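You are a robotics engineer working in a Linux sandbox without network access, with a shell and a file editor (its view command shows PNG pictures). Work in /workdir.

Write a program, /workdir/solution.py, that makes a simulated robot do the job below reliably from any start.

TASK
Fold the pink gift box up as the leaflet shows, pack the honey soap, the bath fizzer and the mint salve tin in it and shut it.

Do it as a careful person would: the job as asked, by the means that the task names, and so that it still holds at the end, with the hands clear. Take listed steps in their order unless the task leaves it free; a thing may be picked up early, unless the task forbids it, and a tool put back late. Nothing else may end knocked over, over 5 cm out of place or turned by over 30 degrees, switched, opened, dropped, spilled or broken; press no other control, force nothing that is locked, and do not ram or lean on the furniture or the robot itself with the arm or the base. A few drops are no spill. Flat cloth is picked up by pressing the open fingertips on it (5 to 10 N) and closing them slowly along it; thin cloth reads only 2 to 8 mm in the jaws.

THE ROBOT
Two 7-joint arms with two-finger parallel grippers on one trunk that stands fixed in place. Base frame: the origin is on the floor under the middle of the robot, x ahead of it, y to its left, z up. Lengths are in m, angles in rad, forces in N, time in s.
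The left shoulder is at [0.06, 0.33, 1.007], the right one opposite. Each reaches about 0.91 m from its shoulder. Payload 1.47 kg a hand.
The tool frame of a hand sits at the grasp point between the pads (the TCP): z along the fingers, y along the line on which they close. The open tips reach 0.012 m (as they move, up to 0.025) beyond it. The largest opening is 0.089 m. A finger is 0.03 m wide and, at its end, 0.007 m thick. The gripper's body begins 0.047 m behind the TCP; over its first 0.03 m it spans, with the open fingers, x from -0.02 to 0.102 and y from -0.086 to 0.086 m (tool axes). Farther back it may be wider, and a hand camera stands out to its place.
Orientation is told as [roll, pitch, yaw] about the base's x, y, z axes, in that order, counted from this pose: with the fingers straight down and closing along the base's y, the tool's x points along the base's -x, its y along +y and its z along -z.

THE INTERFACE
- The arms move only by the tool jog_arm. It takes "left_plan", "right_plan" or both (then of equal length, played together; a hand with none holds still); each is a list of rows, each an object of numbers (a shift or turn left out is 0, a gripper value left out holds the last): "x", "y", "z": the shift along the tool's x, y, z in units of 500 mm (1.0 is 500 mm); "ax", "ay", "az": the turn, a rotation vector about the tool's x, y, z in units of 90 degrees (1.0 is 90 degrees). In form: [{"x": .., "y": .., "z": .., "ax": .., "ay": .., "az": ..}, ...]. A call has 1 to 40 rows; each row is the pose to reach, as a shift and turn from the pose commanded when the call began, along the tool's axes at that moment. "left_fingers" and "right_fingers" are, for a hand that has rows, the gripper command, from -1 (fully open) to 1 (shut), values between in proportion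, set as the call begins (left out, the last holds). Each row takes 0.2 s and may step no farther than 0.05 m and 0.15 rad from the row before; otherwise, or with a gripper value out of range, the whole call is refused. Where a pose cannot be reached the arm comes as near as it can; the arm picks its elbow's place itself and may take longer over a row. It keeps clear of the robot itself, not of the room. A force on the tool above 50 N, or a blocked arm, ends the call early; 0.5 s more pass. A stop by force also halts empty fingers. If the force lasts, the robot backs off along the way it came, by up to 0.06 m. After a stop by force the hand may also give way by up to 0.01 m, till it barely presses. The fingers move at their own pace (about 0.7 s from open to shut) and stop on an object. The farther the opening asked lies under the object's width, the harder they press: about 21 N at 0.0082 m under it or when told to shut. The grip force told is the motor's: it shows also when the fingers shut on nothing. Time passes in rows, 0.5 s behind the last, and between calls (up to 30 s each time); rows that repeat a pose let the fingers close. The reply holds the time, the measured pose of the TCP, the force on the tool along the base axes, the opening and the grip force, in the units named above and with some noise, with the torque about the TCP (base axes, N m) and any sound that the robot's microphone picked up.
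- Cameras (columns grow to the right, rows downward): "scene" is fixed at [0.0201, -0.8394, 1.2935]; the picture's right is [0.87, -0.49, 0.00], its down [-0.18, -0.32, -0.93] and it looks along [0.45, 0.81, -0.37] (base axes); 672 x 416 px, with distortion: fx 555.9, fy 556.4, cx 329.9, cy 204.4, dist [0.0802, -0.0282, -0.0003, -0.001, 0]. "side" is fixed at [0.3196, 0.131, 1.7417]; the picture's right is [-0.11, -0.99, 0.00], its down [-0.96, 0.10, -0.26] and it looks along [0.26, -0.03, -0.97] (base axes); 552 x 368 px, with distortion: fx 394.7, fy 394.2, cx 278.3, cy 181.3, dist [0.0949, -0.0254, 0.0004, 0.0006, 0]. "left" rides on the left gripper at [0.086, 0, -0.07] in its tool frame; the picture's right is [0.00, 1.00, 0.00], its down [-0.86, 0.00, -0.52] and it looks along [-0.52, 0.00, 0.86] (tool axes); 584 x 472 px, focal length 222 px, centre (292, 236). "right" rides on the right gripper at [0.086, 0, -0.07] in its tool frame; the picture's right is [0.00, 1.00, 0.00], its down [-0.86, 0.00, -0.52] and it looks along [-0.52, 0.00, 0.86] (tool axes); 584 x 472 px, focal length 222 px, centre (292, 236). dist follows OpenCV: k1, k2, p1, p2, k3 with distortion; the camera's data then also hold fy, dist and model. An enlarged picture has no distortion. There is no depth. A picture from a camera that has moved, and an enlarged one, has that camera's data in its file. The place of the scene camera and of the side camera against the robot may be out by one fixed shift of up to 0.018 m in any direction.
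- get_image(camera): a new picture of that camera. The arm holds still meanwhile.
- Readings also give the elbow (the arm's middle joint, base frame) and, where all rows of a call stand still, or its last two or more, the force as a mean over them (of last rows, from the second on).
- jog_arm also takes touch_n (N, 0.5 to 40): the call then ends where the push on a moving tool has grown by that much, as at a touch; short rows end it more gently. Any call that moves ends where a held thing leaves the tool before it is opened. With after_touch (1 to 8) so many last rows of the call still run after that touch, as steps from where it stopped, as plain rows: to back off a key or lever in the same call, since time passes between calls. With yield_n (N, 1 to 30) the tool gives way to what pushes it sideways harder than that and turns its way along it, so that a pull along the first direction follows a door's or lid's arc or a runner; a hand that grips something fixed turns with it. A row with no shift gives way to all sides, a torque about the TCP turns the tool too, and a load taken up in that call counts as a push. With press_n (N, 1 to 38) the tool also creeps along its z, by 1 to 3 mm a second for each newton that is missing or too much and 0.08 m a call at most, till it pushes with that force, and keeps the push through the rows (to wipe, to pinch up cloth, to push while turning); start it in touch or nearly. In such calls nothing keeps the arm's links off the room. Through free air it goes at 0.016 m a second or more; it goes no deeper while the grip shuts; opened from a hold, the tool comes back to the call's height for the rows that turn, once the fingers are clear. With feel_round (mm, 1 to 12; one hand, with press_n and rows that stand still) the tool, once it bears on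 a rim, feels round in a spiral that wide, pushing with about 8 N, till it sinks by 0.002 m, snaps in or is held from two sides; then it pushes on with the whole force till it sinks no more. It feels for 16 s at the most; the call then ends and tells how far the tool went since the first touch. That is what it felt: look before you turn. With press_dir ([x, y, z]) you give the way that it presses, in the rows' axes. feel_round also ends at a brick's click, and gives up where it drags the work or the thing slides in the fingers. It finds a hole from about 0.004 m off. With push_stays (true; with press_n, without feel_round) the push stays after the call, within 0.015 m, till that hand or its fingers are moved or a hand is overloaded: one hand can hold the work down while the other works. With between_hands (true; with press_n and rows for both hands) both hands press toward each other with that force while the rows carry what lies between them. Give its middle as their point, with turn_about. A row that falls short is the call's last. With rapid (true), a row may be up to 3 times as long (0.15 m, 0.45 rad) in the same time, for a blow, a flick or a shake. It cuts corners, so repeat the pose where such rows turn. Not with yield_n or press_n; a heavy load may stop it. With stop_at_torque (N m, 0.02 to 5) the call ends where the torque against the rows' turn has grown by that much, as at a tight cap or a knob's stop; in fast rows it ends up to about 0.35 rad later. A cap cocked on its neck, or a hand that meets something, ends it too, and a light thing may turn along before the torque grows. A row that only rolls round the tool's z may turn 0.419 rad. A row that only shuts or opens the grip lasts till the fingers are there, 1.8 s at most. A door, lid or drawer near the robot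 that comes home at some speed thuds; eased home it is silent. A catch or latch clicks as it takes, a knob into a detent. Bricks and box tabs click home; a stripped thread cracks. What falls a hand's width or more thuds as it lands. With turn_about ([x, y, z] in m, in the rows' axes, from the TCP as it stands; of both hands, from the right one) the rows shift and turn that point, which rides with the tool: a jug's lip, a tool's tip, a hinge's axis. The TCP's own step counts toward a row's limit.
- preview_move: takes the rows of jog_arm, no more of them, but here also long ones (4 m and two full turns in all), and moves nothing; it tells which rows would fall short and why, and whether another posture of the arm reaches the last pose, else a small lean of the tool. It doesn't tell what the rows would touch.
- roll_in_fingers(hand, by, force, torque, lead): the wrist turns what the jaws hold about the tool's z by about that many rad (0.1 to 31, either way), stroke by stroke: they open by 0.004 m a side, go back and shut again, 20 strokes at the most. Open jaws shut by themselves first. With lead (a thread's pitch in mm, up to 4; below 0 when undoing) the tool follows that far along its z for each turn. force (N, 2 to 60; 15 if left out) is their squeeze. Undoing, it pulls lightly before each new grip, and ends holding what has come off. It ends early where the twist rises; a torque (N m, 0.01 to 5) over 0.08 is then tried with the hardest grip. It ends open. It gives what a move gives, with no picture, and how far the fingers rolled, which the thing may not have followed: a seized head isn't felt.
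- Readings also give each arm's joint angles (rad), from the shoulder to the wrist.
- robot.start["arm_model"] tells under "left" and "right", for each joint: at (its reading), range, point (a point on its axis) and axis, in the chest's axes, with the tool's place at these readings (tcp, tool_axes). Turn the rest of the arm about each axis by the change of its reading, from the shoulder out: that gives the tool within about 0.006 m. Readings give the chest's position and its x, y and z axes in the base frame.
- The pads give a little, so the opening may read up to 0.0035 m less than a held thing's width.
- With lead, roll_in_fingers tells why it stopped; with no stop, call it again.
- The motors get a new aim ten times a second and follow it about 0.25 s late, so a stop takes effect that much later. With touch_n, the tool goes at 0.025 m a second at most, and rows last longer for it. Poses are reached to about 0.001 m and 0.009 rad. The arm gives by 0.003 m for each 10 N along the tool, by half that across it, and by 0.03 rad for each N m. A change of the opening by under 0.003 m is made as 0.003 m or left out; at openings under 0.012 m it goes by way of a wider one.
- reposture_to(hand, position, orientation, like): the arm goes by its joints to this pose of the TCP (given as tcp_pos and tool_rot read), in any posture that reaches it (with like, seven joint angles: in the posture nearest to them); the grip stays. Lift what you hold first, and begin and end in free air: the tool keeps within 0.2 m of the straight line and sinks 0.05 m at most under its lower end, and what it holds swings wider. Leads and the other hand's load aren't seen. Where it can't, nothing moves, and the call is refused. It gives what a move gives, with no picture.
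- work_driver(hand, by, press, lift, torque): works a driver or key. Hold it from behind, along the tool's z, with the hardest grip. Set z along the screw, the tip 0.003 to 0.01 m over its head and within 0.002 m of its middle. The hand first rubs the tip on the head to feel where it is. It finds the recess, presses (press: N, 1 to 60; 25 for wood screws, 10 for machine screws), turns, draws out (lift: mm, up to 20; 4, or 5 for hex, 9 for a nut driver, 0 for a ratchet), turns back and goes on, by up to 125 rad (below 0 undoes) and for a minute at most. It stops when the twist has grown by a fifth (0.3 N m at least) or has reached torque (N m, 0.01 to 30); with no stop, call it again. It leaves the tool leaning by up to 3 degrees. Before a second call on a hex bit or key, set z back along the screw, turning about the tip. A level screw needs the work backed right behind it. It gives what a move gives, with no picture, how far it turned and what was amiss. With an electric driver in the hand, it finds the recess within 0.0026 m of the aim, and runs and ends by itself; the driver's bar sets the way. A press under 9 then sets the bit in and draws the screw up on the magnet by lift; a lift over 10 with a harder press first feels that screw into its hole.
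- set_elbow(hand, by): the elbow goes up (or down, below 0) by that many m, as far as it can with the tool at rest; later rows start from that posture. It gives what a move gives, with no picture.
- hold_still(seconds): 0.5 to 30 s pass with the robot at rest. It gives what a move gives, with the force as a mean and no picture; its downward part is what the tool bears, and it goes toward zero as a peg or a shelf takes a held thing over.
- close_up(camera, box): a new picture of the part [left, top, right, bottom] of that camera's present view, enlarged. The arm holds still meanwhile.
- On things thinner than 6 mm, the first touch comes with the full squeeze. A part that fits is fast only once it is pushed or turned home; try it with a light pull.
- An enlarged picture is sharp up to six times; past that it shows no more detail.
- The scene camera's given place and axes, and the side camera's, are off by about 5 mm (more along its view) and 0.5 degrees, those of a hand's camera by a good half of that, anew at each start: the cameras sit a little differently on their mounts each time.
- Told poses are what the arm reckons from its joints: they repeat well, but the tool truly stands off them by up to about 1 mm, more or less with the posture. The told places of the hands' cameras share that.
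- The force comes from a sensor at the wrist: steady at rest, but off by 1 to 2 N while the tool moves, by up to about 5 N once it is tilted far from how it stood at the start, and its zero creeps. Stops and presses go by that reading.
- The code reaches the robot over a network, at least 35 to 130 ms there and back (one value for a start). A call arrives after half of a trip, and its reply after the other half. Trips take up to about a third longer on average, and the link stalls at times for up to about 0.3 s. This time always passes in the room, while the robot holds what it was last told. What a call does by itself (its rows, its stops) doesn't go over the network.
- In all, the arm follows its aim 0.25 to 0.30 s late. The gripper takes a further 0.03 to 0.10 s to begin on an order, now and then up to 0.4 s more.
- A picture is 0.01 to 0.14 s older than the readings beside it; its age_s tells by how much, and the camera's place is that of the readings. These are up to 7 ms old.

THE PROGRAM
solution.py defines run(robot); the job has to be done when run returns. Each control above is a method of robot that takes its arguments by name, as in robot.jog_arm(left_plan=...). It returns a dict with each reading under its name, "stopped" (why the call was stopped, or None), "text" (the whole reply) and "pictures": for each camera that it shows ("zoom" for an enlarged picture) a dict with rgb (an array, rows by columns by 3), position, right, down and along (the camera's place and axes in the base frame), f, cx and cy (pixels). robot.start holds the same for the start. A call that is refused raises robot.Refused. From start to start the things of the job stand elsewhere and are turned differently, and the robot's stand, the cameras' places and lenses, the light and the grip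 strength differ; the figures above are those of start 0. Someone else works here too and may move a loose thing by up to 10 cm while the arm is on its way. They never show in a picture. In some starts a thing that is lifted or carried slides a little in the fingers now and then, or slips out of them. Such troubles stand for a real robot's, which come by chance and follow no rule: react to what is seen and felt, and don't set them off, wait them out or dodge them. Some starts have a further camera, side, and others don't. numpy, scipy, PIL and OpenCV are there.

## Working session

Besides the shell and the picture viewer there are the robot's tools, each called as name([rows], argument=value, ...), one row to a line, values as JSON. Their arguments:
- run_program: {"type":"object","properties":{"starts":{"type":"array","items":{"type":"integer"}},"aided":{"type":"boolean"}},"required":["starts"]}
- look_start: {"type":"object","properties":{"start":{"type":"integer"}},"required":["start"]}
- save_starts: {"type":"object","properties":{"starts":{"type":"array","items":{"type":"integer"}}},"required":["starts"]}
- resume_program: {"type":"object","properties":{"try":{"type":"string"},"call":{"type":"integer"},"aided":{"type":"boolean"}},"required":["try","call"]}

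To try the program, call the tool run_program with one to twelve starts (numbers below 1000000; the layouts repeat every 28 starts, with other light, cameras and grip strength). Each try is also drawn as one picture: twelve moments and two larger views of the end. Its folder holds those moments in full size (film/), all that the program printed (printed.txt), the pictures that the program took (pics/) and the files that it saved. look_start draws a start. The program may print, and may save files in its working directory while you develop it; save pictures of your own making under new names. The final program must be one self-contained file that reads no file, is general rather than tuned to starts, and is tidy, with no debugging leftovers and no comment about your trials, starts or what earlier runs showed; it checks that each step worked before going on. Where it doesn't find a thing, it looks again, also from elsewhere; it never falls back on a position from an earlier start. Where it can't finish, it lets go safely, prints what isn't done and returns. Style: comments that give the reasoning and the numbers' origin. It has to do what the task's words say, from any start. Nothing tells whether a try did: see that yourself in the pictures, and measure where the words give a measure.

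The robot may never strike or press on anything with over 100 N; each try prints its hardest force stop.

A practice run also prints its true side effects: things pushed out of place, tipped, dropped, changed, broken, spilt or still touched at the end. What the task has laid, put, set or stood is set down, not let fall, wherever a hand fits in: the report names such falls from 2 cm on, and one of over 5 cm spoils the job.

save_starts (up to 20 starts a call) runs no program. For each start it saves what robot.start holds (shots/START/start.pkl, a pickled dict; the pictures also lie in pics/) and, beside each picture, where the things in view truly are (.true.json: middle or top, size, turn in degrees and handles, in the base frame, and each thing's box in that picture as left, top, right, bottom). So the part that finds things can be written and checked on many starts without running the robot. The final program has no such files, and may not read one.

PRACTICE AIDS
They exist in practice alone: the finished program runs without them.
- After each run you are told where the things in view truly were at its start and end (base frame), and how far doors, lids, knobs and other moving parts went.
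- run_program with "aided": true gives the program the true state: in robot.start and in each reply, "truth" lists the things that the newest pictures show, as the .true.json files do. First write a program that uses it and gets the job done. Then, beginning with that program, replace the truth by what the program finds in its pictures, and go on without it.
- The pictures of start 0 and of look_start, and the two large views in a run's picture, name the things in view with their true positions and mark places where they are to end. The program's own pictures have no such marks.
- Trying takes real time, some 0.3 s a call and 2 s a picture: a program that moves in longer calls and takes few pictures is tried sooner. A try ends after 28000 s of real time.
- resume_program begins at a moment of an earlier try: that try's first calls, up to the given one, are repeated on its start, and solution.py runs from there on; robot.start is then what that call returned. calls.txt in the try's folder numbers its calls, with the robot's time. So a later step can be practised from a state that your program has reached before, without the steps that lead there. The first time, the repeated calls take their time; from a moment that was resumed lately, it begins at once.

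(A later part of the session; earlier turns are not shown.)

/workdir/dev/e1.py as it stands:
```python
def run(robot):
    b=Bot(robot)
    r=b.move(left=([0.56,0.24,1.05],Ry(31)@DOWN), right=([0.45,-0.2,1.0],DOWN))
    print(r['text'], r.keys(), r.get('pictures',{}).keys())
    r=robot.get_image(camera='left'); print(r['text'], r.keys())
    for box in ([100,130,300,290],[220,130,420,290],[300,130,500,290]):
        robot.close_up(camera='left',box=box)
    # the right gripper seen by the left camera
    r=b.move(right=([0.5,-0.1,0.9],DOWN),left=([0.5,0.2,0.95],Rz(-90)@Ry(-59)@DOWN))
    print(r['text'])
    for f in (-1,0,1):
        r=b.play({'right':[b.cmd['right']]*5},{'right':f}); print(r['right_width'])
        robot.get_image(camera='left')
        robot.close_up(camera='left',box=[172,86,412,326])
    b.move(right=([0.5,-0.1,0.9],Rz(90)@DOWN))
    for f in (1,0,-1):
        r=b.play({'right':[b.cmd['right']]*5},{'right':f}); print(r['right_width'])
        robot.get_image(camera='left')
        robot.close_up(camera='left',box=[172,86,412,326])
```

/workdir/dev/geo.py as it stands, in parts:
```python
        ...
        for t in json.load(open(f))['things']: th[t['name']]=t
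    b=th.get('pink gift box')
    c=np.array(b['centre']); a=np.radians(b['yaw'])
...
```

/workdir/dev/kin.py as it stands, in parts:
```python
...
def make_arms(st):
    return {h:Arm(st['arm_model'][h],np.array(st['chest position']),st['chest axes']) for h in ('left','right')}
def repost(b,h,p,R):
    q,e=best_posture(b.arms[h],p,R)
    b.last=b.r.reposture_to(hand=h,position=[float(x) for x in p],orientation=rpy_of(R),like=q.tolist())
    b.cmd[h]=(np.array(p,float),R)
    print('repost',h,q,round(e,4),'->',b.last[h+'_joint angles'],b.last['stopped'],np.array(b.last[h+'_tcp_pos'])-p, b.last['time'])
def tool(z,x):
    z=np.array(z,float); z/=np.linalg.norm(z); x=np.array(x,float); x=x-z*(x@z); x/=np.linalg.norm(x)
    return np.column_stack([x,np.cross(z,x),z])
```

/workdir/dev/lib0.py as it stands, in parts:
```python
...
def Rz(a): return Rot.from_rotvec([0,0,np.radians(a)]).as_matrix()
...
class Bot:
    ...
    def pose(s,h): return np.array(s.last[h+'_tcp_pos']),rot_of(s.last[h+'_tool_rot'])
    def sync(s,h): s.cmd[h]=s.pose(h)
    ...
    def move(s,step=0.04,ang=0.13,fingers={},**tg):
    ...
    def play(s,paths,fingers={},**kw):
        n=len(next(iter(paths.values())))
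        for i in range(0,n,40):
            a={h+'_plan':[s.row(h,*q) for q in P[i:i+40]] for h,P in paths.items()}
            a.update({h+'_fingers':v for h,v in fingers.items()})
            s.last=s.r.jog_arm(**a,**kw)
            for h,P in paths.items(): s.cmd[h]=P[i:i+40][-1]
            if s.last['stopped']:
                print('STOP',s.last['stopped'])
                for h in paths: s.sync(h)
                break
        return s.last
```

View /workdir/dev/t.png

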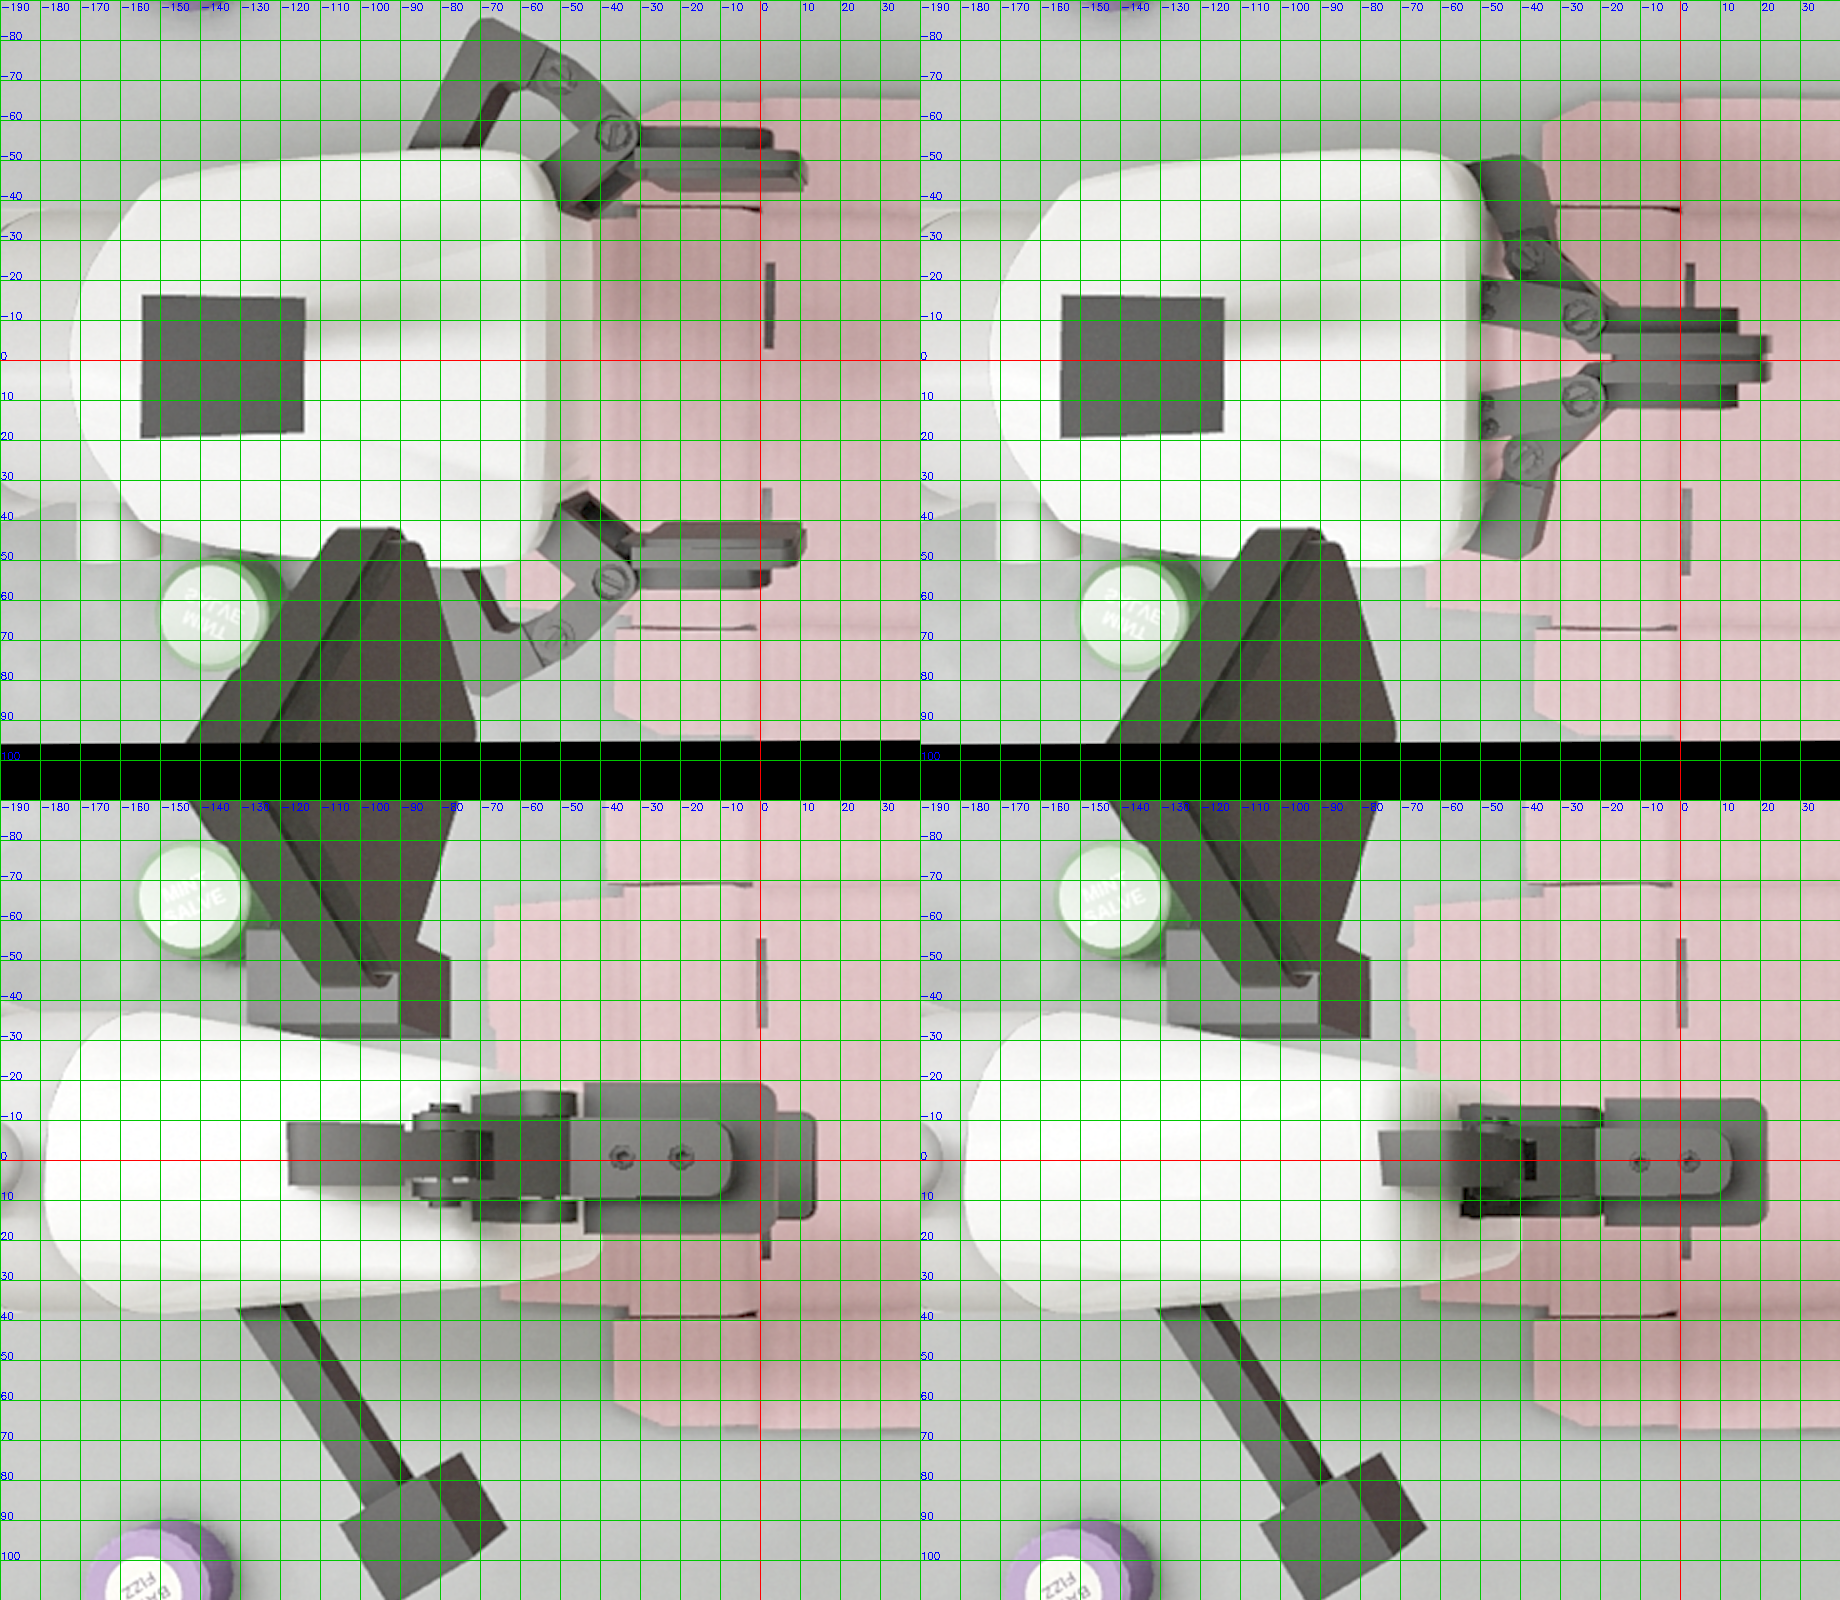

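```bash
cd /workdir; cat > dev/exp.py <<'E'
def truth(b):
    return {t['name'].replace('pink gift box ',''):t for t in b.last.get('truth',[])}
def angs(b,*names):
    T=truth(b); s=' '.join(f"{n}={t['now']}" for n,t in T.items() if 'now' in t and (n in names or (not names and abs(t['now'])>0.5)))
    if 'pink gift box' in T: t=T['pink gift box']; s+=f" box={t['centre']},{t['yaw']},{t['tilt']}"
    return s
class Fr:
    def __init__(s,c,yaw): s.c=np.array(c,float); s.R=Rz(yaw)
    def p(s,*v): return s.c+s.R@np.array(v,float)/1000
    def v(s,*v): return s.R@np.array(v,float)
    def inv(s,p): return s.R.T@(np.array(p)-s.c)*1000
def at(P,R,pt): return (np.array(P)-R@np.array(pt)/1000,R)
def touch(b,h,d,n=3,fingers={}):
    p,R=b.cmd[h]; k=max(1,int(np.ceil(np.linalg.norm(d)/0.002)))
    k=min(k,40)
    return b.play({h:[(p+np.array(d)*i/k,R) for i in range(1,k+1)]},fingers,touch_n=n)
def rep(b,F,h,tag='',pt=(0,0,0),names=()):
    p,R=b.pose(h)
    print(tag,h[0],np.round(F.inv(p+R@np.array(pt)/1000),1),'F',np.round(F.R.T@np.array(b.last[h+'_contact_force']),1),angs(b,*names),b.last['stopped'] or '', 't',b.last['time'],[l for l in b.last['text'].split('\n') if 'reach' in l or 'sound' in l or 'heard' in l])
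def zoom(b,P,cam='scene',size=0.15):
    c=b.r.start['pictures'].get(cam) if 'pictures' in b.r.start else None
    if c is None or cam in ('left','right'): c=b.r.get_image(camera=cam)['pictures'][cam]
    d=np.array(P)-c['position']; z=d@c['along']; u=c['cx']+c['f']*(d@c['right'])/z; v=c['cy']+c['f']*(d@c['down'])/z; r=c['f']*size/z
    H,W=c['rgb'].shape[:2]
    return b.r.close_up(camera=cam,box=[int(max(0,u-r)),int(max(0,v-r*.75)),int(min(W,u+r)),int(min(H,v+r*.75))])
E
cat > dev/e3.py <<'E'
def run(robot):
    b=Bot(robot); b.arms=make_arms(robot.start); F=Fr([0.52,0.173,0.74],1)
    Rl=tool(F.v(0,-0.4,-1),F.v(0,1,0))
    repost(b,'left',*at(F.p(30,50,150),Rl,(0,0,23)))
    Rr=tool(F.v(np.tan(np.radians(8)),0,-1),F.v(0,-1,0))
    repost(b,'right',*at(F.p(-142,-30,150),Rr,(0,0,23)))
    print(Rr)
    b.move(left=at(F.p(30,50,20),Rl,(0,0,23)),right=at(F.p(-141,-30,15),Rr,(0,-6.3*np.sign(Rr[0,1])*-1,23)),fingers={'left':1,'right':1})
    touch(b,'left',[0,0,-0.03]); rep(b,F,'left','touch',(0,0,23))
    p,R=b.cmd['left']; b.move(left=(p+[0,0,-0.003],R)); rep(b,F,'left','press',(0,0,23))
    pt=(0,6.3*np.sign(Rr[0,1]),23)
    touch(b,'right',[0,0,-0.03],2); rep(b,F,'right','touch',pt)
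    p,R=b.cmd['right']; b.move(right=(p,R)); rep(b,F,'right','stay',pt)
    z0=F.inv(p+R@np.array(pt)/1000)[2]
    b.move(right=(p+[0,0,0.0008],R)); rep(b,F,'right','up',pt)
    for x in (-137,-136,-135,-134.5,-134):
        b.move(right=at(F.p(x,-30,z0+0.8),Rr,pt)); rep(b,F,'right','in',pt)
    r=-86.5+134
    for a in (3,6,10,15,20,30,40,50):
        b.move(right=at(F.p(-86.5-r*np.cos(np.radians(a)),-30,z0+0.8+r*np.sin(np.radians(a))*(1 if a<25 else 0.9)),Rr,pt)); rep(b,F,'right',f'arc{a}',pt)
        if a in (10,50): zoom(b,F.p(-100,0,20))
    p,R=b.cmd['right']; b.move(right=(p+F.v(-0.03,0,0.03),R)); rep(b,F,'right','off',pt)
    print(b.last['text'])
E
cat dev/lib0.py dev/kin.py dev/exp.py dev/e3.py > solution.py
```

```text
(no output)
```

run_program(starts=[27], aided=true)

```text
start 27: the program ran to its end; ended at 34 s after 24 calls; force stops 0; side effects: gift box is still touched; picture: runs/006_start27/film.png
truly, at the start (base frame, m): pink gift box middle [0.52, 0.173, 0.741], turned 1.0 degrees; honey soap middle [0.566, -0.104, 0.75], turned -111.0 degrees; pink gift box inside top [0.52, 0.174, 0.743], turned 1.0 degrees; bath fizzer middle [0.718, -0.147, 0.75], turned -57.0 degrees; mint salve tin middle [0.442, -0.128, 0.749], turned 114.0 degrees; pink gift box left back ear middle [0.408, 0.277, 0.741], turned to 0.0 degrees (shut 90.0, open 0.0); pink gift box left side middle [0.409, 0.171, 0.741], turned to 0.0 degrees (shut 90.0, open 0.0); pink gift box back wall middle [0.519, 0.279, 0.741], turned to -0.0 degrees (shut 90.0, open 0.0); pink gift box left lid wing middle [0.417, 0.382, 0.741], turned to 0.0 degrees (shut 90.0, open 0.0); pink gift box lid middle [0.518, 0.38, 0.741], turned to 0.0 degrees (shut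 90.0, open 0.0); pink gift box left front ear middle [0.411, 0.064, 0.741], turned to -0.0 degrees (shut 90.0, open 0.0); pink gift box front wall middle [0.522, 0.066, 0.741], turned to -0.0 degrees (shut 90.0, open 0.0); pink gift box right back ear middle [0.63, 0.28, 0.741], turned to 0.0 degrees (shut 90.0, open 0.0); pink gift box right side middle [0.631, 0.174, 0.741], turned to 0.0 degrees (shut 90.0, open 0.0); pink gift box wall top middle [0.522, 0.038, 0.741], turned to -0.0 degrees (shut 90.0, open 0.0); pink gift box right lid wing middle [0.618, 0.384, 0.741], turned to 0.0 degrees (shut 90.0, open 0.0)
truly, at the end (base frame, m): pink gift box middle [0.521, 0.172, 0.741], turned 1.0 degrees; honey soap middle [0.566, -0.104, 0.75], turned -111.0 degrees; pink gift box inside top [0.521, 0.174, 0.743], turned 1.0 degrees; bath fizzer middle [0.718, -0.147, 0.75], turned -57.0 degrees; mint salve tin middle [0.442, -0.128, 0.749], turned 114.0 degrees; pink gift box back wall middle [0.52, 0.279, 0.741], turned to 0.0 degrees (shut 90.0, open 0.0); pink gift box right back ear middle [0.631, 0.28, 0.742], turned to 0.0 degrees (shut 90.0, open 0.0); pink gift box left side middle [0.41, 0.171, 0.741], turned to -0.0 degrees (shut 90.0, open 0.0); pink gift box right side middle [0.632, 0.174, 0.742], turned to 0.0 degrees (shut 90.0, open 0.0); pink gift box left front ear middle [0.412, 0.063, 0.742], turned to 0.0 degrees (shut 90.0, open 0.0); pink gift box left back ear middle [0.409, 0.277, 0.742], turned to 0.0 degrees (shut 90.0, open 0.0); pink gift box lid middle [0.518, 0.38, 0.741], turned to -0.0 degrees (shut 90.0, open 0.0); pink gift box front wall middle [0.523, 0.066, 0.742], turned to 0.0 degrees (shut 90.0, open 0.0); pink gift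 box right lid wing middle [0.619, 0.384, 0.742], turned to 0.0 degrees (shut 90.0, open 0.0); pink gift box right front ear middle [0.634, 0.067, 0.742], turned to 0.0 degrees (shut 90.0, open 0.0); pink gift box wall top middle [0.523, 0.038, 0.742], turned to -0.0 degrees (shut 90.0, open 0.0)
truly, parts that move: pink gift box left back ear turns from 90 (shut) to 0 (open) degrees: 0 at the start, 0 to 0 on the way, 0 at the end; pink gift box left side turns from 90 (shut) to 0 (open) degrees: 0 at the start, 0 to 0 on the way, -0 at the end; pink gift box back wall turns from 90 (shut) to 0 (open) degrees: -0 at the start, -0 to -0 on the way, 0 at the end; pink gift box left lid wing turns from 90 (shut) to 0 (open) degrees: 0 at the start, 0 to 0 on the way, 0 at the end; pink gift box lid turns from 90 (shut) to 0 (open) degrees: 0 at the start, 0 to 0 on the way, -0 at the end; pink gift box left front ear turns from 90 (shut) to 0 (open) degrees: -0 at the start, -0 to -0 on the way, 0 at the end; pink gift box front wall turns from 90 (shut) to 0 (open) degrees: -0 at the start, -0 to -0 on the way, 0 at the end; pink gift box right back ear turns from 90 (shut) to 0 (open) degrees: 0 at the start, 0 to 0 on the way, 0 at the end
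touch r [-141.5  -30.3    1.6] F [-0.5  0.   0.3]  box=[0.521, 0.173, 0.741],1.0,0 stopped in row 9 (right hand): the force on the tool changed by as much as was asked; the commanded pose now lies on the row's line, as far along as the tool got t 18.9 []
stay r [-141.4  -30.3    1.7] F [0.  0.1 0.2]  box=[0.521, 0.173, 0.741],1.0,0  t 19.8 []
up r [-141.1  -30.1    2.9] F [-0.1  0.  -0.1]  box=[0.521, 0.173, 0.741],1.0,0  t 20.7 []
in r [-137.   -29.7    2.5] F [-0.  -0.1 -0.2]  box=[0.521, 0.173, 0.741],1.0,0  t 21.6 []
in r [-136.1  -30.3    2.7] F [0.1 0.2 0. ]  box=[0.521, 0.173, 0.741],1.0,0  t 22.5 []
in r [-134.7  -29.5    2.8] F [-0.9 -0.1  0.7]  box=[0.521, 0.173, 0.741],1.0,0  t 23.4 []
in r [-134.8  -29.4    2.7] F [-0.1  0.1  0. ]  box=[0.521, 0.173, 0.742],1.0,0  t 24.3 []
in r [-134.3  -29.7    3.3] F [-0.8  0.3  1.2]  box=[0.521, 0.172, 0.742],1.0,0  t 25.2 []
arc3 r [-133.9  -29.9    5.2] F [-0.2  0.4  0.2]  box=[0.521, 0.172, 0.742],1.0,0  t 26.2 []
arc6 r [-134.   -29.7    7.1] F [0.1 0.2 0. ]  box=[0.521, 0.172, 0.742],1.0,0  t 27.1 []
arc10 r [-133.8  -29.6   10.7] F [ 0.1 -0.1 -0.1]  box=[0.521, 0.172, 0.742],1.0,0  t 28.0 []
arc15 r [-132.3  -29.4   15.3] F [-0.1  0.2 -0.2]  box=[0.521, 0.172, 0.742],1.0,0  t 29.1 []
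arc20 r [-131.1  -29.7   19.2] F [-0.1  0.2 -0.1]  box=[0.521, 0.172, 0.742],1.0,0  t 30.1 []
arc30 r [-127.6  -29.6   24.7] F [-0.  -0.1 -0.1]  box=[0.521, 0.172, 0.741],1.0,0  t 31.0 []
arc40 r [-122.8  -29.9   29.2] F [ 0.1  0.3 -0.2]  box=[0.521, 0.172, 0.741],1.0,0  t 31.9 []
arc50 r [-116.6  -29.6   36.1] F [-0.1  0.3  0. ]  box=[0.521, 0.172, 0.741],1.0,0  t 32.9 []
off r [-147.1  -30.1   65.1] F [ 0.2  0.1 -0.1]  box=[0.521, 0.172, 0.741],1.0,0  t 34.1 []
time: 34.1
left_tcp_pos: [0.5487, 0.2321, 0.7707]
left_tool_rot: [0.002, -0.382, -1.553]
left_contact_force: [-0.3, 0.1, 0.5]
left_moment: [-0.03, -0.03, 0.02]
left_width: 0.0
left_grasp_force: 21.8
left_joint angles: [0.065, 0.414, 0.024, 2.142, 0.644, 0.646, 1.143]
left_elbow: [0.226, 0.318, 1.2542]
right_tcp_pos: [0.364, 0.1402, 0.827]
right_tool_rot: [-0.14, 0.002, 1.587]
right_contact_force: [0.2, 0.1, -0.1]
right_moment: [-0.03, 0.02, -0.01]
right_width: 0.0
right_grasp_force: 22.3
right_joint angles: [1.023, 0.422, 0.009, 1.927, -0.185, 0.728, 2.721]
right_elbow: [0.1469, -0.186, 1.2529]
right joints allow a turn about the tool's z of: [1.047, -6.283]
chest position: [0.0001, -0.0001, 1.0072]
chest axes: [[1.0, 0.0, 0.0], [0.0, 1.0, 0.0], [0.0, 0.0, 1.0]]
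```

```bash
cd /workdir; head -12 runs/006_start27/printed.txt | cut -c1-330
```

```text
repost left [ 0.0594  0.1416 -0.006   2.0727  0.4721  0.9547  1.3603] 0.0 -> [0.079, 0.14, -0.026, 2.072, 0.475, 0.956, 1.36] None [-0.0001  0.0004  0.0002] 5.3
repost right [ 1.001   0.3159  0.0215  1.8174 -0.1542  0.9386  2.6612] 0.0 -> [1.033, 0.314, -0.016, 1.819, -0.14, 0.935, 2.653] None [0.0006 0.     0.    ] 11.9
[[ 0.0175 -0.9901  0.1392]
 [-0.9998 -0.0173  0.0024]
 [-0.     -0.1392 -0.9903]]
STOP stopped in row 7 (left hand): the force on the tool changed by as much as was asked; the commanded pose now lies on the row's line, as far along as the tool got
touch l [29.8 50.   9.5] F [0.3 0.3 0.5]  box=[0.52, 0.173, 0.741],1.0,0 stopped in row 7 (left hand): the force on the tool changed by as much as was asked; the commanded pose now lies on the row's line, as far along as the tool got t 15.4 []
press l [29.7 50.   9.1] F [-2.4  0.3  6. ]  box=[0.52, 0.173, 0.741],1.0,0  t 16.3 []
STOP stopped in row 9 (right hand): the force on the tool changed by as much as was asked; the commanded pose now lies on the row's line, as far along as the tool got
touch r [-141.5  -30.3    1.6] F [-0.5  0.   0.3]  box=[0.521, 0.173, 0.741],1.0,0 stopped in row 9 (right hand): the force on the tool changed by as much as was asked; the commanded pose now lies on the row's line, as far along as the tool got t 18.9 []
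stay r [-141.4  -30.3    1.7] F [0.  0.1 0.2]  box=[0.521, 0.173, 0.741],1.0,0  t 19.8 []
up r [-141.1  -30.1    2.9] F [-0.1  0.  -0.1]  box=[0.521, 0.173, 0.741],1.0,0  t 20.7 []
```

View /workdir/runs/006_start27/film/07_22s.png

```text
The path /workdir/runs/006_start27/film/07_22s.png does not exist. Please provide a valid path.
```

```bash
cd /workdir; cat >> dev/exp.py <<'E'
def hold(b,h,n=15,rows=8):
    p,R=b.cmd[h]
    b.play({h:[(p,R)]*rows},press_n=n,push_stays=True,press_dir=(R.T@[0,0,-1]).tolist()); b.sync(h)
E
cat > dev/e3.py <<'E'
def run(robot):
    b=Bot(robot); b.arms=make_arms(robot.start); F=Fr([0.52,0.173,0.74],1)
    Rl=tool(F.v(0,-0.4,-1),F.v(0,1,0))
    repost(b,'left',*at(F.p(30,50,150),Rl,(0,0,23)))
    Rr=tool(F.v(np.tan(np.radians(8)),0,-1),F.v(0,-1,0))
    repost(b,'right',*at(F.p(-142,-30,150),Rr,(0,0,23)))
    pt=(0,6.3*np.sign(Rr[0,1]),24.5)
    b.move(left=at(F.p(30,50,12),Rl,(0,0,23)),right=at(F.p(-141,-30,8),Rr,pt),fingers={'left':1,'right':1})
    hold(b,'left'); rep(b,F,'left','press',(0,0,23))
    touch(b,'right',[0,0,-0.01],3); rep(b,F,'right','touch',pt)
    p,R=b.cmd['right']; z0=F.inv(p+R@np.array(pt)/1000)[2]
    for x in (-138,-136,-135,-134,-133):
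        b.move(right=at(F.p(x,-30,z0+0.2),Rr,pt)); rep(b,F,'right','in',pt)
    rep(b,F,'left','press',(0,0,23))
    r=-86.5+133
    for a in (3,6,10,15,20,30,40,50):
        b.move(right=at(F.p(-86.5-r*np.cos(np.radians(a)),-30,z0+r*np.sin(np.radians(a))*(1 if a<25 else 0.9)),Rr,pt)); rep(b,F,'right',f'arc{a}',pt)
        if a in (10,50): zoom(b,F.p(-100,0,20))
    p,R=b.cmd['right']; b.move(right=(p+F.v(-0.03,0,0.03),R)); rep(b,F,'right','off',pt)
    rep(b,F,'left','press',(0,0,23))
E
sed -i "s/print('STOP',s.last\['stopped'\])/pass/" dev/lib0.py; sed -i "s/b.last\['stopped'\] or ''/(b.last['stopped'] or '')[:60]/" dev/exp.py
cat dev/lib0.py dev/kin.py dev/exp.py dev/e3.py > solution.py
```

```text
(no output)
```

run_program(starts=[27], aided=true)

```text
start 27: the program ran to its end; ended at 31 s after 21 calls; force stops 0; side effects: gift box is still touched; picture: runs/007_start27/film.png
truly, at the start (base frame, m): pink gift box middle [0.52, 0.173, 0.741], turned 1.0 degrees; honey soap middle [0.566, -0.104, 0.75], turned -111.0 degrees; pink gift box inside top [0.52, 0.174, 0.743], turned 1.0 degrees; bath fizzer middle [0.718, -0.147, 0.75], turned -57.0 degrees; mint salve tin middle [0.442, -0.128, 0.749], turned 114.0 degrees; pink gift box left back ear middle [0.408, 0.277, 0.741], turned to 0.0 degrees (shut 90.0, open 0.0); pink gift box left side middle [0.409, 0.171, 0.741], turned to 0.0 degrees (shut 90.0, open 0.0); pink gift box back wall middle [0.519, 0.279, 0.741], turned to -0.0 degrees (shut 90.0, open 0.0); pink gift box left lid wing middle [0.417, 0.382, 0.741], turned to 0.0 degrees (shut 90.0, open 0.0); pink gift box lid middle [0.518, 0.38, 0.741], turned to 0.0 degrees (shut 90.0, open 0.0); pink gift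 box left front ear middle [0.411, 0.064, 0.741], turned to -0.0 degrees (shut 90.0, open 0.0); pink gift box front wall middle [0.522, 0.066, 0.741], turned to -0.0 degrees (shut 90.0, open 0.0); pink gift box right back ear middle [0.63, 0.28, 0.741], turned to 0.0 degrees (shut 90.0, open 0.0); pink gift box right side middle [0.631, 0.174, 0.741], turned to 0.0 degrees (shut 90.0, open 0.0); pink gift box wall top middle [0.522, 0.038, 0.741], turned to -0.0 degrees (shut 90.0, open 0.0); pink gift box right lid wing middle [0.618, 0.384, 0.741], turned to 0.0 degrees (shut 90.0, open 0.0)
truly, at the end (base frame, m): pink gift box middle [0.523, 0.172, 0.741], turned 1.0 degrees; honey soap middle [0.566, -0.104, 0.75], turned -111.0 degrees; pink gift box inside top [0.523, 0.174, 0.743], turned 1.0 degrees; bath fizzer middle [0.718, -0.147, 0.75], turned -57.0 degrees; mint salve tin middle [0.442, -0.128, 0.749], turned 114.0 degrees; pink gift box back wall middle [0.521, 0.279, 0.742], turned to 0.0 degrees (shut 90.0, open 0.0); pink gift box right back ear middle [0.632, 0.279, 0.742], turned to 0.0 degrees (shut 90.0, open 0.0); pink gift box left side middle [0.411, 0.171, 0.742], turned to 0.0 degrees (shut 90.0, open 0.0); pink gift box right side middle [0.634, 0.174, 0.742], turned to 0.0 degrees (shut 90.0, open 0.0); pink gift box left front ear middle [0.413, 0.064, 0.742], turned to 0.0 degrees (shut 90.0, open 0.0); pink gift box left back ear middle [0.41, 0.277, 0.742], turned to 0.0 degrees (shut 90.0, open 0.0); pink gift box lid middle [0.52, 0.38, 0.742], turned to -0.0 degrees (shut 90.0, open 0.0); pink gift box right lid wing middle [0.621, 0.384, 0.742], turned to 0.0 degrees (shut 90.0, open 0.0); pink gift box front wall middle [0.524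, 0.066, 0.742], turned to 0.0 degrees (shut 90.0, open 0.0); pink gift box right front ear middle [0.635, 0.066, 0.742], turned to -0.0 degrees (shut 90.0, open 0.0); pink gift box wall top middle [0.524, 0.038, 0.742], turned to -0.0 degrees (shut 90.0, open 0.0)
truly, parts that move: pink gift box left back ear turns from 90 (shut) to 0 (open) degrees: 0 at the start, 0 to 0 on the way, 0 at the end; pink gift box left side turns from 90 (shut) to 0 (open) degrees: 0 at the start, 0 to 0 on the way, 0 at the end; pink gift box back wall turns from 90 (shut) to 0 (open) degrees: -0 at the start, -0 to -0 on the way, 0 at the end; pink gift box left lid wing turns from 90 (shut) to 0 (open) degrees: 0 at the start, 0 to 0 on the way, 0 at the end; pink gift box lid turns from 90 (shut) to 0 (open) degrees: 0 at the start, 0 to 0 on the way, -0 at the end; pink gift box left front ear turns from 90 (shut) to 0 (open) degrees: -0 at the start, -0 to -0 on the way, 0 at the end; pink gift box front wall turns from 90 (shut) to 0 (open) degrees: -0 at the start, -0 to -0 on the way, 0 at the end; pink gift box right back ear turns from 90 (shut) to 0 (open) degrees: 0 at the start, 0 to 0 on the way, 0 at the end
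repost left [ 0.0594  0.1416 -0.006   2.0727  0.4721  0.9547  1.3603] 0.0 -> [0.068, 0.143, -0.014, 2.07, 0.475, 0.958, 1.36] None [-0.0002  0.0001 -0.0004] 5.3
repost right [ 1.001   0.3159  0.0215  1.8174 -0.1542  0.9386  2.6612] 0.0 -> [1.009, 0.314, 0.012, 1.82, -0.15, 0.935, 2.655] None [ 0.0001 -0.0001  0.0001] 11.9
press l [31.  49.9  8.9] F [-6.1  0.4 15.8]  box=[0.521, 0.172, 0.741],1.0,0  t 15.8 []
touch r [-141.2  -30.1   -0.1] F [-0.  -0.1  0.3]  box=[0.522, 0.172, 0.741],1.0,0 stopped in row 5 (right hand): the force on the tool changed t 17.6 []
in r [-137.7  -30.3    0.8] F [0.3 0.6 0.4]  box=[0.522, 0.172, 0.741],1.0,0  t 18.5 []
in r [-137.4  -30.     0.8] F [-1.9 -1.4  2.8]  box=[0.522, 0.172, 0.741],1.0,0  t 19.4 []
in r [-137.4  -30.     0.8] F [-3.1 -1.1  3. ]  box=[0.522, 0.172, 0.741],1.0,0  t 20.3 []
in r [-137.3  -29.8    0.6] F [-4.9 -2.2  4.1]  box=[0.522, 0.172, 0.741],1.0,0  t 21.2 []
in r [-137.4  -29.8    0.6] F [-6.  -2.1  4.3]  box=[0.522, 0.172, 0.741],1.0,0  t 22.1 []
press l [31.6 49.8  9.1] F [-4.5  0.2 14.8]  box=[0.522, 0.172, 0.741],1.0,0  t 22.1 []
arc3 r [-137.4  -29.7    0.6] F [-4.9 -0.6  0.8]  box=[0.522, 0.172, 0.741],1.0,0  t 23.0 []
arc6 r [-133.4  -29.9    4.8] F [ 0.1  0.3 -0.1]  box=[0.522, 0.172, 0.741],1.0,0  t 23.9 []
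arc10 r [-131.9  -29.8    8.1] F [-0.1 -0.2 -0.1]  box=[0.522, 0.172, 0.741],1.0,0  t 24.8 []
arc15 r [-131.2  -29.8   11.6] F [-0.2 -0.1 -0.6]  box=[0.522, 0.172, 0.741],1.0,0  t 25.9 []
arc20 r [-130.3  -29.6   15.6] F [ 0.   0.  -0.2]  box=[0.522, 0.172, 0.741],1.0,0  t 26.8 []
arc30 r [-126.7  -29.8   21.2] F [-0.1  0.1 -0.3]  box=[0.522, 0.172, 0.741],1.0,0  t 27.7 []
arc40 r [-122.4  -29.8   26.7] F [ 0.1 -0.  -0.2]  box=[0.522, 0.172, 0.741],1.0,0  t 28.6 []
arc50 r [-116.9  -30.    32. ] F [-0.2  0.1 -0.2]  box=[0.523, 0.172, 0.741],1.0,0  t 29.5 []
off r [-146.7  -30.8   62.2] F [-0.1  0.4  0. ]  box=[0.523, 0.172, 0.741],1.0,0  t 30.8 []
press l [32.1 49.8  9.2] F [-3.3  0.3 14.2]  box=[0.523, 0.172, 0.741],1.0,0  t 30.8 []
```

```bash
cd /workdir; cat > dev/e3.py <<'E'
def run(robot):
    b=Bot(robot); b.arms=make_arms(robot.start); F=Fr([0.52,0.173,0.74],1)
    Rr=tool(F.v(0.2,0.3,-1),F.v(0,-1,0))
    repost(b,'right',*at(F.p(-40,-50,150),Rr,(0,0,23)))
    b.move(right=at(F.p(-40,-50,12),Rr,(0,0,23)),fingers={'right':1})
    hold(b,'right',12); rep(b,F,'right','press',(0,0,23))
    F.c[:2]=truth(b)['pink gift box']['centre'][:2]
    for k,(tilt,w) in enumerate(((5,0),(6,0.040),(12,0.040))):
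        R=tool(F.v(-np.tan(np.radians(tilt)),0,-1),F.v(0,1,0))
        s=np.sign(R[0,1]); pt=(0,-6.3*s,24.5) if w==0 else (0,s*w*500,23.5)
        if k==0: repost(b,'left',*at(F.p(142,30,100),R,pt))
        b.move(left=at(F.p(141,30,10),R,pt),fingers={'left':1-2*w/0.0889}); b.play({'left':[b.cmd['left']]*3})
        touch(b,'left',[0,0,-0.012],3); rep(b,F,'left','touch',pt)
        p,R=b.cmd['left']; z0=F.inv(p+R@np.array(pt)/1000)[2]
        for x in (138,136,134.5,133):
            b.move(left=at(F.p(x,30,z0+0.3),R,pt)); rep(b,F,'left','in',pt)
        r=-86.5+133
        for a in (3,6,10,20,30):
            b.move(left=at(F.p(86.5+r*np.cos(np.radians(a)),30,z0+r*np.sin(np.radians(a))),R,pt)); rep(b,F,'left',f'arc{a}',pt)
            if a in (3,): zoom(b,F.p(130,30,10),size=0.08)
        if truth(b)['right side']['now']>5: break
    p,R=b.cmd['left']; b.move(left=(p+F.v(0.02,0,0.03),R)); rep(b,F,'left','off',pt)
    rep(b,F,'right','press',(0,0,23))
E
cat dev/lib0.py dev/kin.py dev/exp.py dev/e3.py > solution.py
```

```text
(no output)
```

run_program(starts=[27], aided=true)

```text
start 27: the program ran to its end; ended at 55 s after 44 calls; force stops 0; side effects: gift box is still touched; picture: runs/008_start27/film.png
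truly, at the start (base frame, m): pink gift box middle [0.52, 0.173, 0.741], turned 1.0 degrees; honey soap middle [0.566, -0.104, 0.75], turned -111.0 degrees; pink gift box inside top [0.52, 0.174, 0.743], turned 1.0 degrees; bath fizzer middle [0.718, -0.147, 0.75], turned -57.0 degrees; mint salve tin middle [0.442, -0.128, 0.749], turned 114.0 degrees; pink gift box left back ear middle [0.408, 0.277, 0.741], turned to 0.0 degrees (shut 90.0, open 0.0); pink gift box left side middle [0.409, 0.171, 0.741], turned to 0.0 degrees (shut 90.0, open 0.0); pink gift box back wall middle [0.519, 0.279, 0.741], turned to -0.0 degrees (shut 90.0, open 0.0); pink gift box left lid wing middle [0.417, 0.382, 0.741], turned to 0.0 degrees (shut 90.0, open 0.0); pink gift box lid middle [0.518, 0.38, 0.741], turned to 0.0 degrees (shut 90.0, open 0.0); pink gift box left front ear middle [0.411, 0.064, 0.741], turned to -0.0 degrees (shut 90.0, open 0.0); pink gift box front wall middle [0.522, 0.066, 0.741], turned to -0.0 degrees (shut 90.0, open 0.0); pink gift box right back ear middle [0.63, 0.28, 0.741], turned to 0.0 degrees (shut 90.0, open 0.0); pink gift box right side middle [0.631, 0.174, 0.741], turned to 0.0 degrees (shut 90.0, open 0.0); pink gift box wall top middle [0.522, 0.038, 0.741], turned to -0.0 degrees (shut 90.0, open 0.0); pink gift box right lid wing middle [0.618, 0.384, 0.741], turned to 0.0 degrees (shut 90.0, open 0.0)
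truly, at the end (base frame, m): pink gift box middle [0.521, 0.175, 0.741], turned 1.0 degrees; honey soap middle [0.566, -0.104, 0.75], turned -111.0 degrees; pink gift box inside top [0.521, 0.177, 0.743], turned 1.0 degrees; bath fizzer middle [0.718, -0.147, 0.75], turned -57.0 degrees; mint salve tin middle [0.442, -0.128, 0.749], turned 114.0 degrees; pink gift box front wall middle [0.523, 0.069, 0.742], turned to 0.0 degrees (shut 90.0, open 0.0); pink gift box right side middle [0.632, 0.178, 0.742], turned to 1.1 degrees (shut 90.0, open 0.0); pink gift box left front ear middle [0.412, 0.065, 0.742], turned to 0.0 degrees (shut 90.0, open 0.0); pink gift box left side middle [0.41, 0.172, 0.742], turned to 0.0 degrees (shut 90.0, open 0.0); pink gift box wall top middle [0.524, 0.041, 0.742], turned to -0.0 degrees (shut 90.0, open 0.0); pink gift box right back ear middle [0.629, 0.283, 0.742], turned to 0.0 degrees (shut 90.0, open 0.0); pink gift box inner wall middle [0.525, 0.013, 0.742], turned to -0.0 degrees (shut 90.0, open 0.0); pink gift box right front ear middle [0.634, 0.07, 0.742], turned to 0.0 degrees (shut 90.0, open 0.0); pink gift box back wall middle [0.518, 0.281, 0.741], turned to -0.0 degrees (shut 90.0, open 0.0); pink gift box left back ear middle [0.407, 0.278, 0.742], turned to 0.0 degrees (shut 90.0, open 0.0); pink gift box right lid wing middle [0.616, 0.388, 0.742], turned to 0.0 degrees (shut 90.0, open 0.0)
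truly, parts that move: pink gift box left back ear turns from 90 (shut) to 0 (open) degrees: 0 at the start, 0 to 0 on the way, 0 at the end; pink gift box left side turns from 90 (shut) to 0 (open) degrees: 0 at the start, 0 to 0 on the way, 0 at the end; pink gift box back wall turns from 90 (shut) to 0 (open) degrees: -0 at the start, -0 to -0 on the way, -0 at the end; pink gift box left lid wing turns from 90 (shut) to 0 (open) degrees: 0 at the start, 0 to 0 on the way, 0 at the end; pink gift box lid turns from 90 (shut) to 0 (open) degrees: 0 at the start, 0 to 0 on the way, -0 at the end; pink gift box left front ear turns from 90 (shut) to 0 (open) degrees: -0 at the start, -0 to -0 on the way, 0 at the end; pink gift box front wall turns from 90 (shut) to 0 (open) degrees: -0 at the start, -0 to -0 on the way, 0 at the end; pink gift box right back ear turns from 90 (shut) to 0 (open) degrees: 0 at the start, 0 to 0 on the way, 0 at the end
  box=[0.521, 0.174, 0.741],1.0,0  t 26.3 []
arc10 l [133.1  30.1   8.1] F [-0.1  0.  -0.2]  box=[0.521, 0.174, 0.741],1.0,0  t 27.2 []
arc20 l [130.5  30.2  15.1] F [-0.2  0.1  0.1]  box=[0.521, 0.174, 0.741],1.0,0  t 28.1 []
arc30 l [127.4  30.1  23.3] F [ 0.2 -0.   0. ]  box=[0.521, 0.174, 0.741],1.0,0  t 29.0 []
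touch l [141.9  30.    0.8] F [-0.3  0.1  0.5]  box=[0.521, 0.174, 0.741],1.0,0 stopped in row 6 (left hand): the force on the tool changed  t 33.4 []
in l [137.8  30.    0.6] F [0.  0.2 0.1]  box=[0.521, 0.174, 0.741],1.0,0  t 34.3 []
in l [135.2  29.8   0.8] F [0.2 0.3 0. ]  box=[0.522, 0.174, 0.741],1.0,0  t 35.2 []
in l [134.8  30.2   1.2] F [ 1.8 -0.2  0. ]  box=[0.521, 0.174, 0.741],1.0,0  t 36.1 []
in l [134.   31.3   1.3] F [3.7 0.7 0.4]  box=[0.521, 0.174, 0.741],1.0,0  t 37.0 []
arc3 l [133.8  31.7   2.6] F [ 3.6  1.3 -0.5] right side=1.8 box=[0.521, 0.174, 0.741],1.0,0  t 37.9 []
arc6 l [133.3  32.1   5.1] F [ 3.7  1.4 -1.4] right side=4.7 box=[0.521, 0.175, 0.742],1.0,0  t 39.0 []
arc10 l [131.7  29.9   8.2] F [-0.2  0.1  0.3]  box=[0.521, 0.175, 0.741],1.0,0  t 39.9 []
arc20 l [129.2  30.3  15.6] F [ 0.   0.  -0.2]  box=[0.521, 0.175, 0.741],1.0,0  t 40.8 []
arc30 l [126.2  30.3  23.2] F [0.  0.1 0.1]  box=[0.521, 0.175, 0.741],1.0,0  t 41.6 []
touch l [140.2  30.1   1.2] F [0.1 0.1 0.7]  box=[0.521, 0.175, 0.741],1.0,0 stopped in row 6 (left hand): the force on the tool changed  t 46.0 []
in l [138.7  29.6   1.2] F [-0.1  0.4  0.4]  box=[0.521, 0.175, 0.741],1.0,0  t 46.9 []
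in l [136.   29.8   1.3] F [0.1 0.2 0.2]  box=[0.521, 0.175, 0.741],1.0,0  t 47.8 []
in l [135.   30.4   1.8] F [0.2 0.4 0.2]  box=[0.521, 0.175, 0.741],1.0,0  t 48.7 []
in l [133.8  30.3   1.1] F [1.3 0.6 0.2]  box=[0.521, 0.175, 0.741],1.0,0  t 49.6 []
arc3 l [133.6  30.    3.1] F [ 1.1  0.5 -0.4] right side=2.1 box=[0.521, 0.175, 0.741],1.0,0  t 50.5 []
arc6 l [133.3  29.8   5.4] F [0.1 0.4 0.1] right side=1.1 box=[0.521, 0.175, 0.741],1.0,0  t 51.6 []
arc10 l [131.9  30.4   8.8] F [-0.1  0.2 -0.1] right side=1.1 box=[0.521, 0.175, 0.741],1.0,0  t 52.5 []
arc20 l [130.   30.2  16.1] F [0.  0.1 0. ] right side=1.1 box=[0.521, 0.175, 0.741],1.0,0  t 53.4 []
arc30 l [127.   29.9  24.7] F [0.1 0.3 0. ] right side=1.1 box=[0.521, 0.175, 0.741],1.0,0  t 54.3 []
off l [147.1  31.   54.6] F [0.2 0.1 0.1] right side=1.1 box=[0.521, 0.175, 0.741],1.0,0  t 55.3 []
press r [-39.6 -49.2   7.9] F [-2.4 -1.7 11.8] right side=1.1 box=[0.521, 0.175, 0.741],1.0,0  t 55.3 []
```

```bash
cd /workdir; head -13 runs/008_start27/printed.txt | cut -c1-130; cat > dev/mont.py <<'E'
import sys,glob,cv2,numpy as np
# usage: mont.py run [glob] [cols] [width] [from] [to]
run=sorted(glob.glob(f'/workdir/runs/{sys.argv[1]}*'))[-1] if sys.argv[1]!='last' else max(glob.glob('/workdir/runs/*'),key=lambda p:int(p.split('/')[-1].split('_')[0]))
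pat=sys.argv[2] if len(sys.argv)>2 else 'pics/*zoom*'
cols=int(sys.argv[3]) if len(sys.argv)>3 else 3; W=int(sys.argv[4]) if len(sys.argv)>4 else 500
f=sorted(x for x in glob.glob(f'{run}/{pat}') if x.endswith('.png'))
if len(sys.argv)>5: f=f[int(sys.argv[5]):int(sys.argv[6]) if len(sys.argv)>6 else None]
ims=[]
H=int(W*0.75)
for x in f:
    im=cv2.imread(x); s=min(W/im.shape[1],H/im.shape[0]); im=cv2.resize(im,None,fx=s,fy=s,interpolation=cv2.INTER_AREA)
    c=np.zeros((H,W,3),np.uint8); c[:im.shape[0],:im.shape[1]]=im[:H,:W]
    cv2.putText(c,x.split('/')[-1][:-4],(3,15),0,0.5,(255,0,0),1); ims.append(c)
while len(ims)%cols: ims.append(np.zeros_like(ims[0]))
cv2.imwrite('/workdir/dev/t.png',np.vstack([np.hstack(ims[i:i+cols]) for i in range(0,len(ims),cols)])); print(run,len(f))
E
python3 dev/mont.py 008
```

```text
repost right [0.7752 0.3107 0.0327 1.9275 0.1048 0.5663 2.2503] 0.0 -> [0.81, 0.312, -0.005, 1.925, 0.124, 0.572, 2.238] None [-0.
press r [-39.4 -48.8   7.8] F [-3.6 -3.1 12.1]  box=[0.521, 0.174, 0.741],1.0,0  t 9.9 []
repost left [ 0.2064  0.6908 -0.0195  1.3423  0.0327  1.194   1.7658] 0.0001 -> [0.216, 0.689, -0.033, 1.346, 0.038, 1.192, 1.765]
touch l [140.2  29.7   0.2] F [0.  0.4 0.1]  box=[0.521, 0.174, 0.741],1.0,0 stopped in row 6 (left hand): the force on the tool c
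in l [138.8  30.2   0.4] F [-0.1  0.4  0.1]  box=[0.521, 0.174, 0.741],1.0,0  t 21.6 []
in l [136.5  30.2   0.9] F [0.  0.2 0.1]  box=[0.521, 0.174, 0.741],1.0,0  t 22.4 []
in l [135.6  30.7   0.4] F [ 0.3 -0.   0.4]  box=[0.521, 0.174, 0.741],1.0,0  t 23.4 []
in l [134.4  30.    1.4] F [1.1 0.3 1.8]  box=[0.521, 0.174, 0.741],1.0,0  t 24.3 []
arc3 l [132.8  30.5   2.5] F [ 0.5 -0.1  0.6]  box=[0.521, 0.174, 0.741],1.0,0  t 25.2 []
arc6 l [133.3  29.9   4.9] F [0.  0.2 0.3]  box=[0.521, 0.174, 0.741],1.0,0  t 26.3 []
arc10 l [133.1  30.1   8.1] F [-0.1  0.  -0.2]  box=[0.521, 0.174, 0.741],1.0,0  t 27.2 []
arc20 l [130.5  30.2  15.1] F [-0.2  0.1  0.1]  box=[0.521, 0.174, 0.741],1.0,0  t 28.1 []
arc30 l [127.4  30.1  23.3] F [ 0.2 -0.   0. ]  box=[0.521, 0.174, 0.741],1.0,0  t 29.0 []
/workdir/runs/008_start27 3
```

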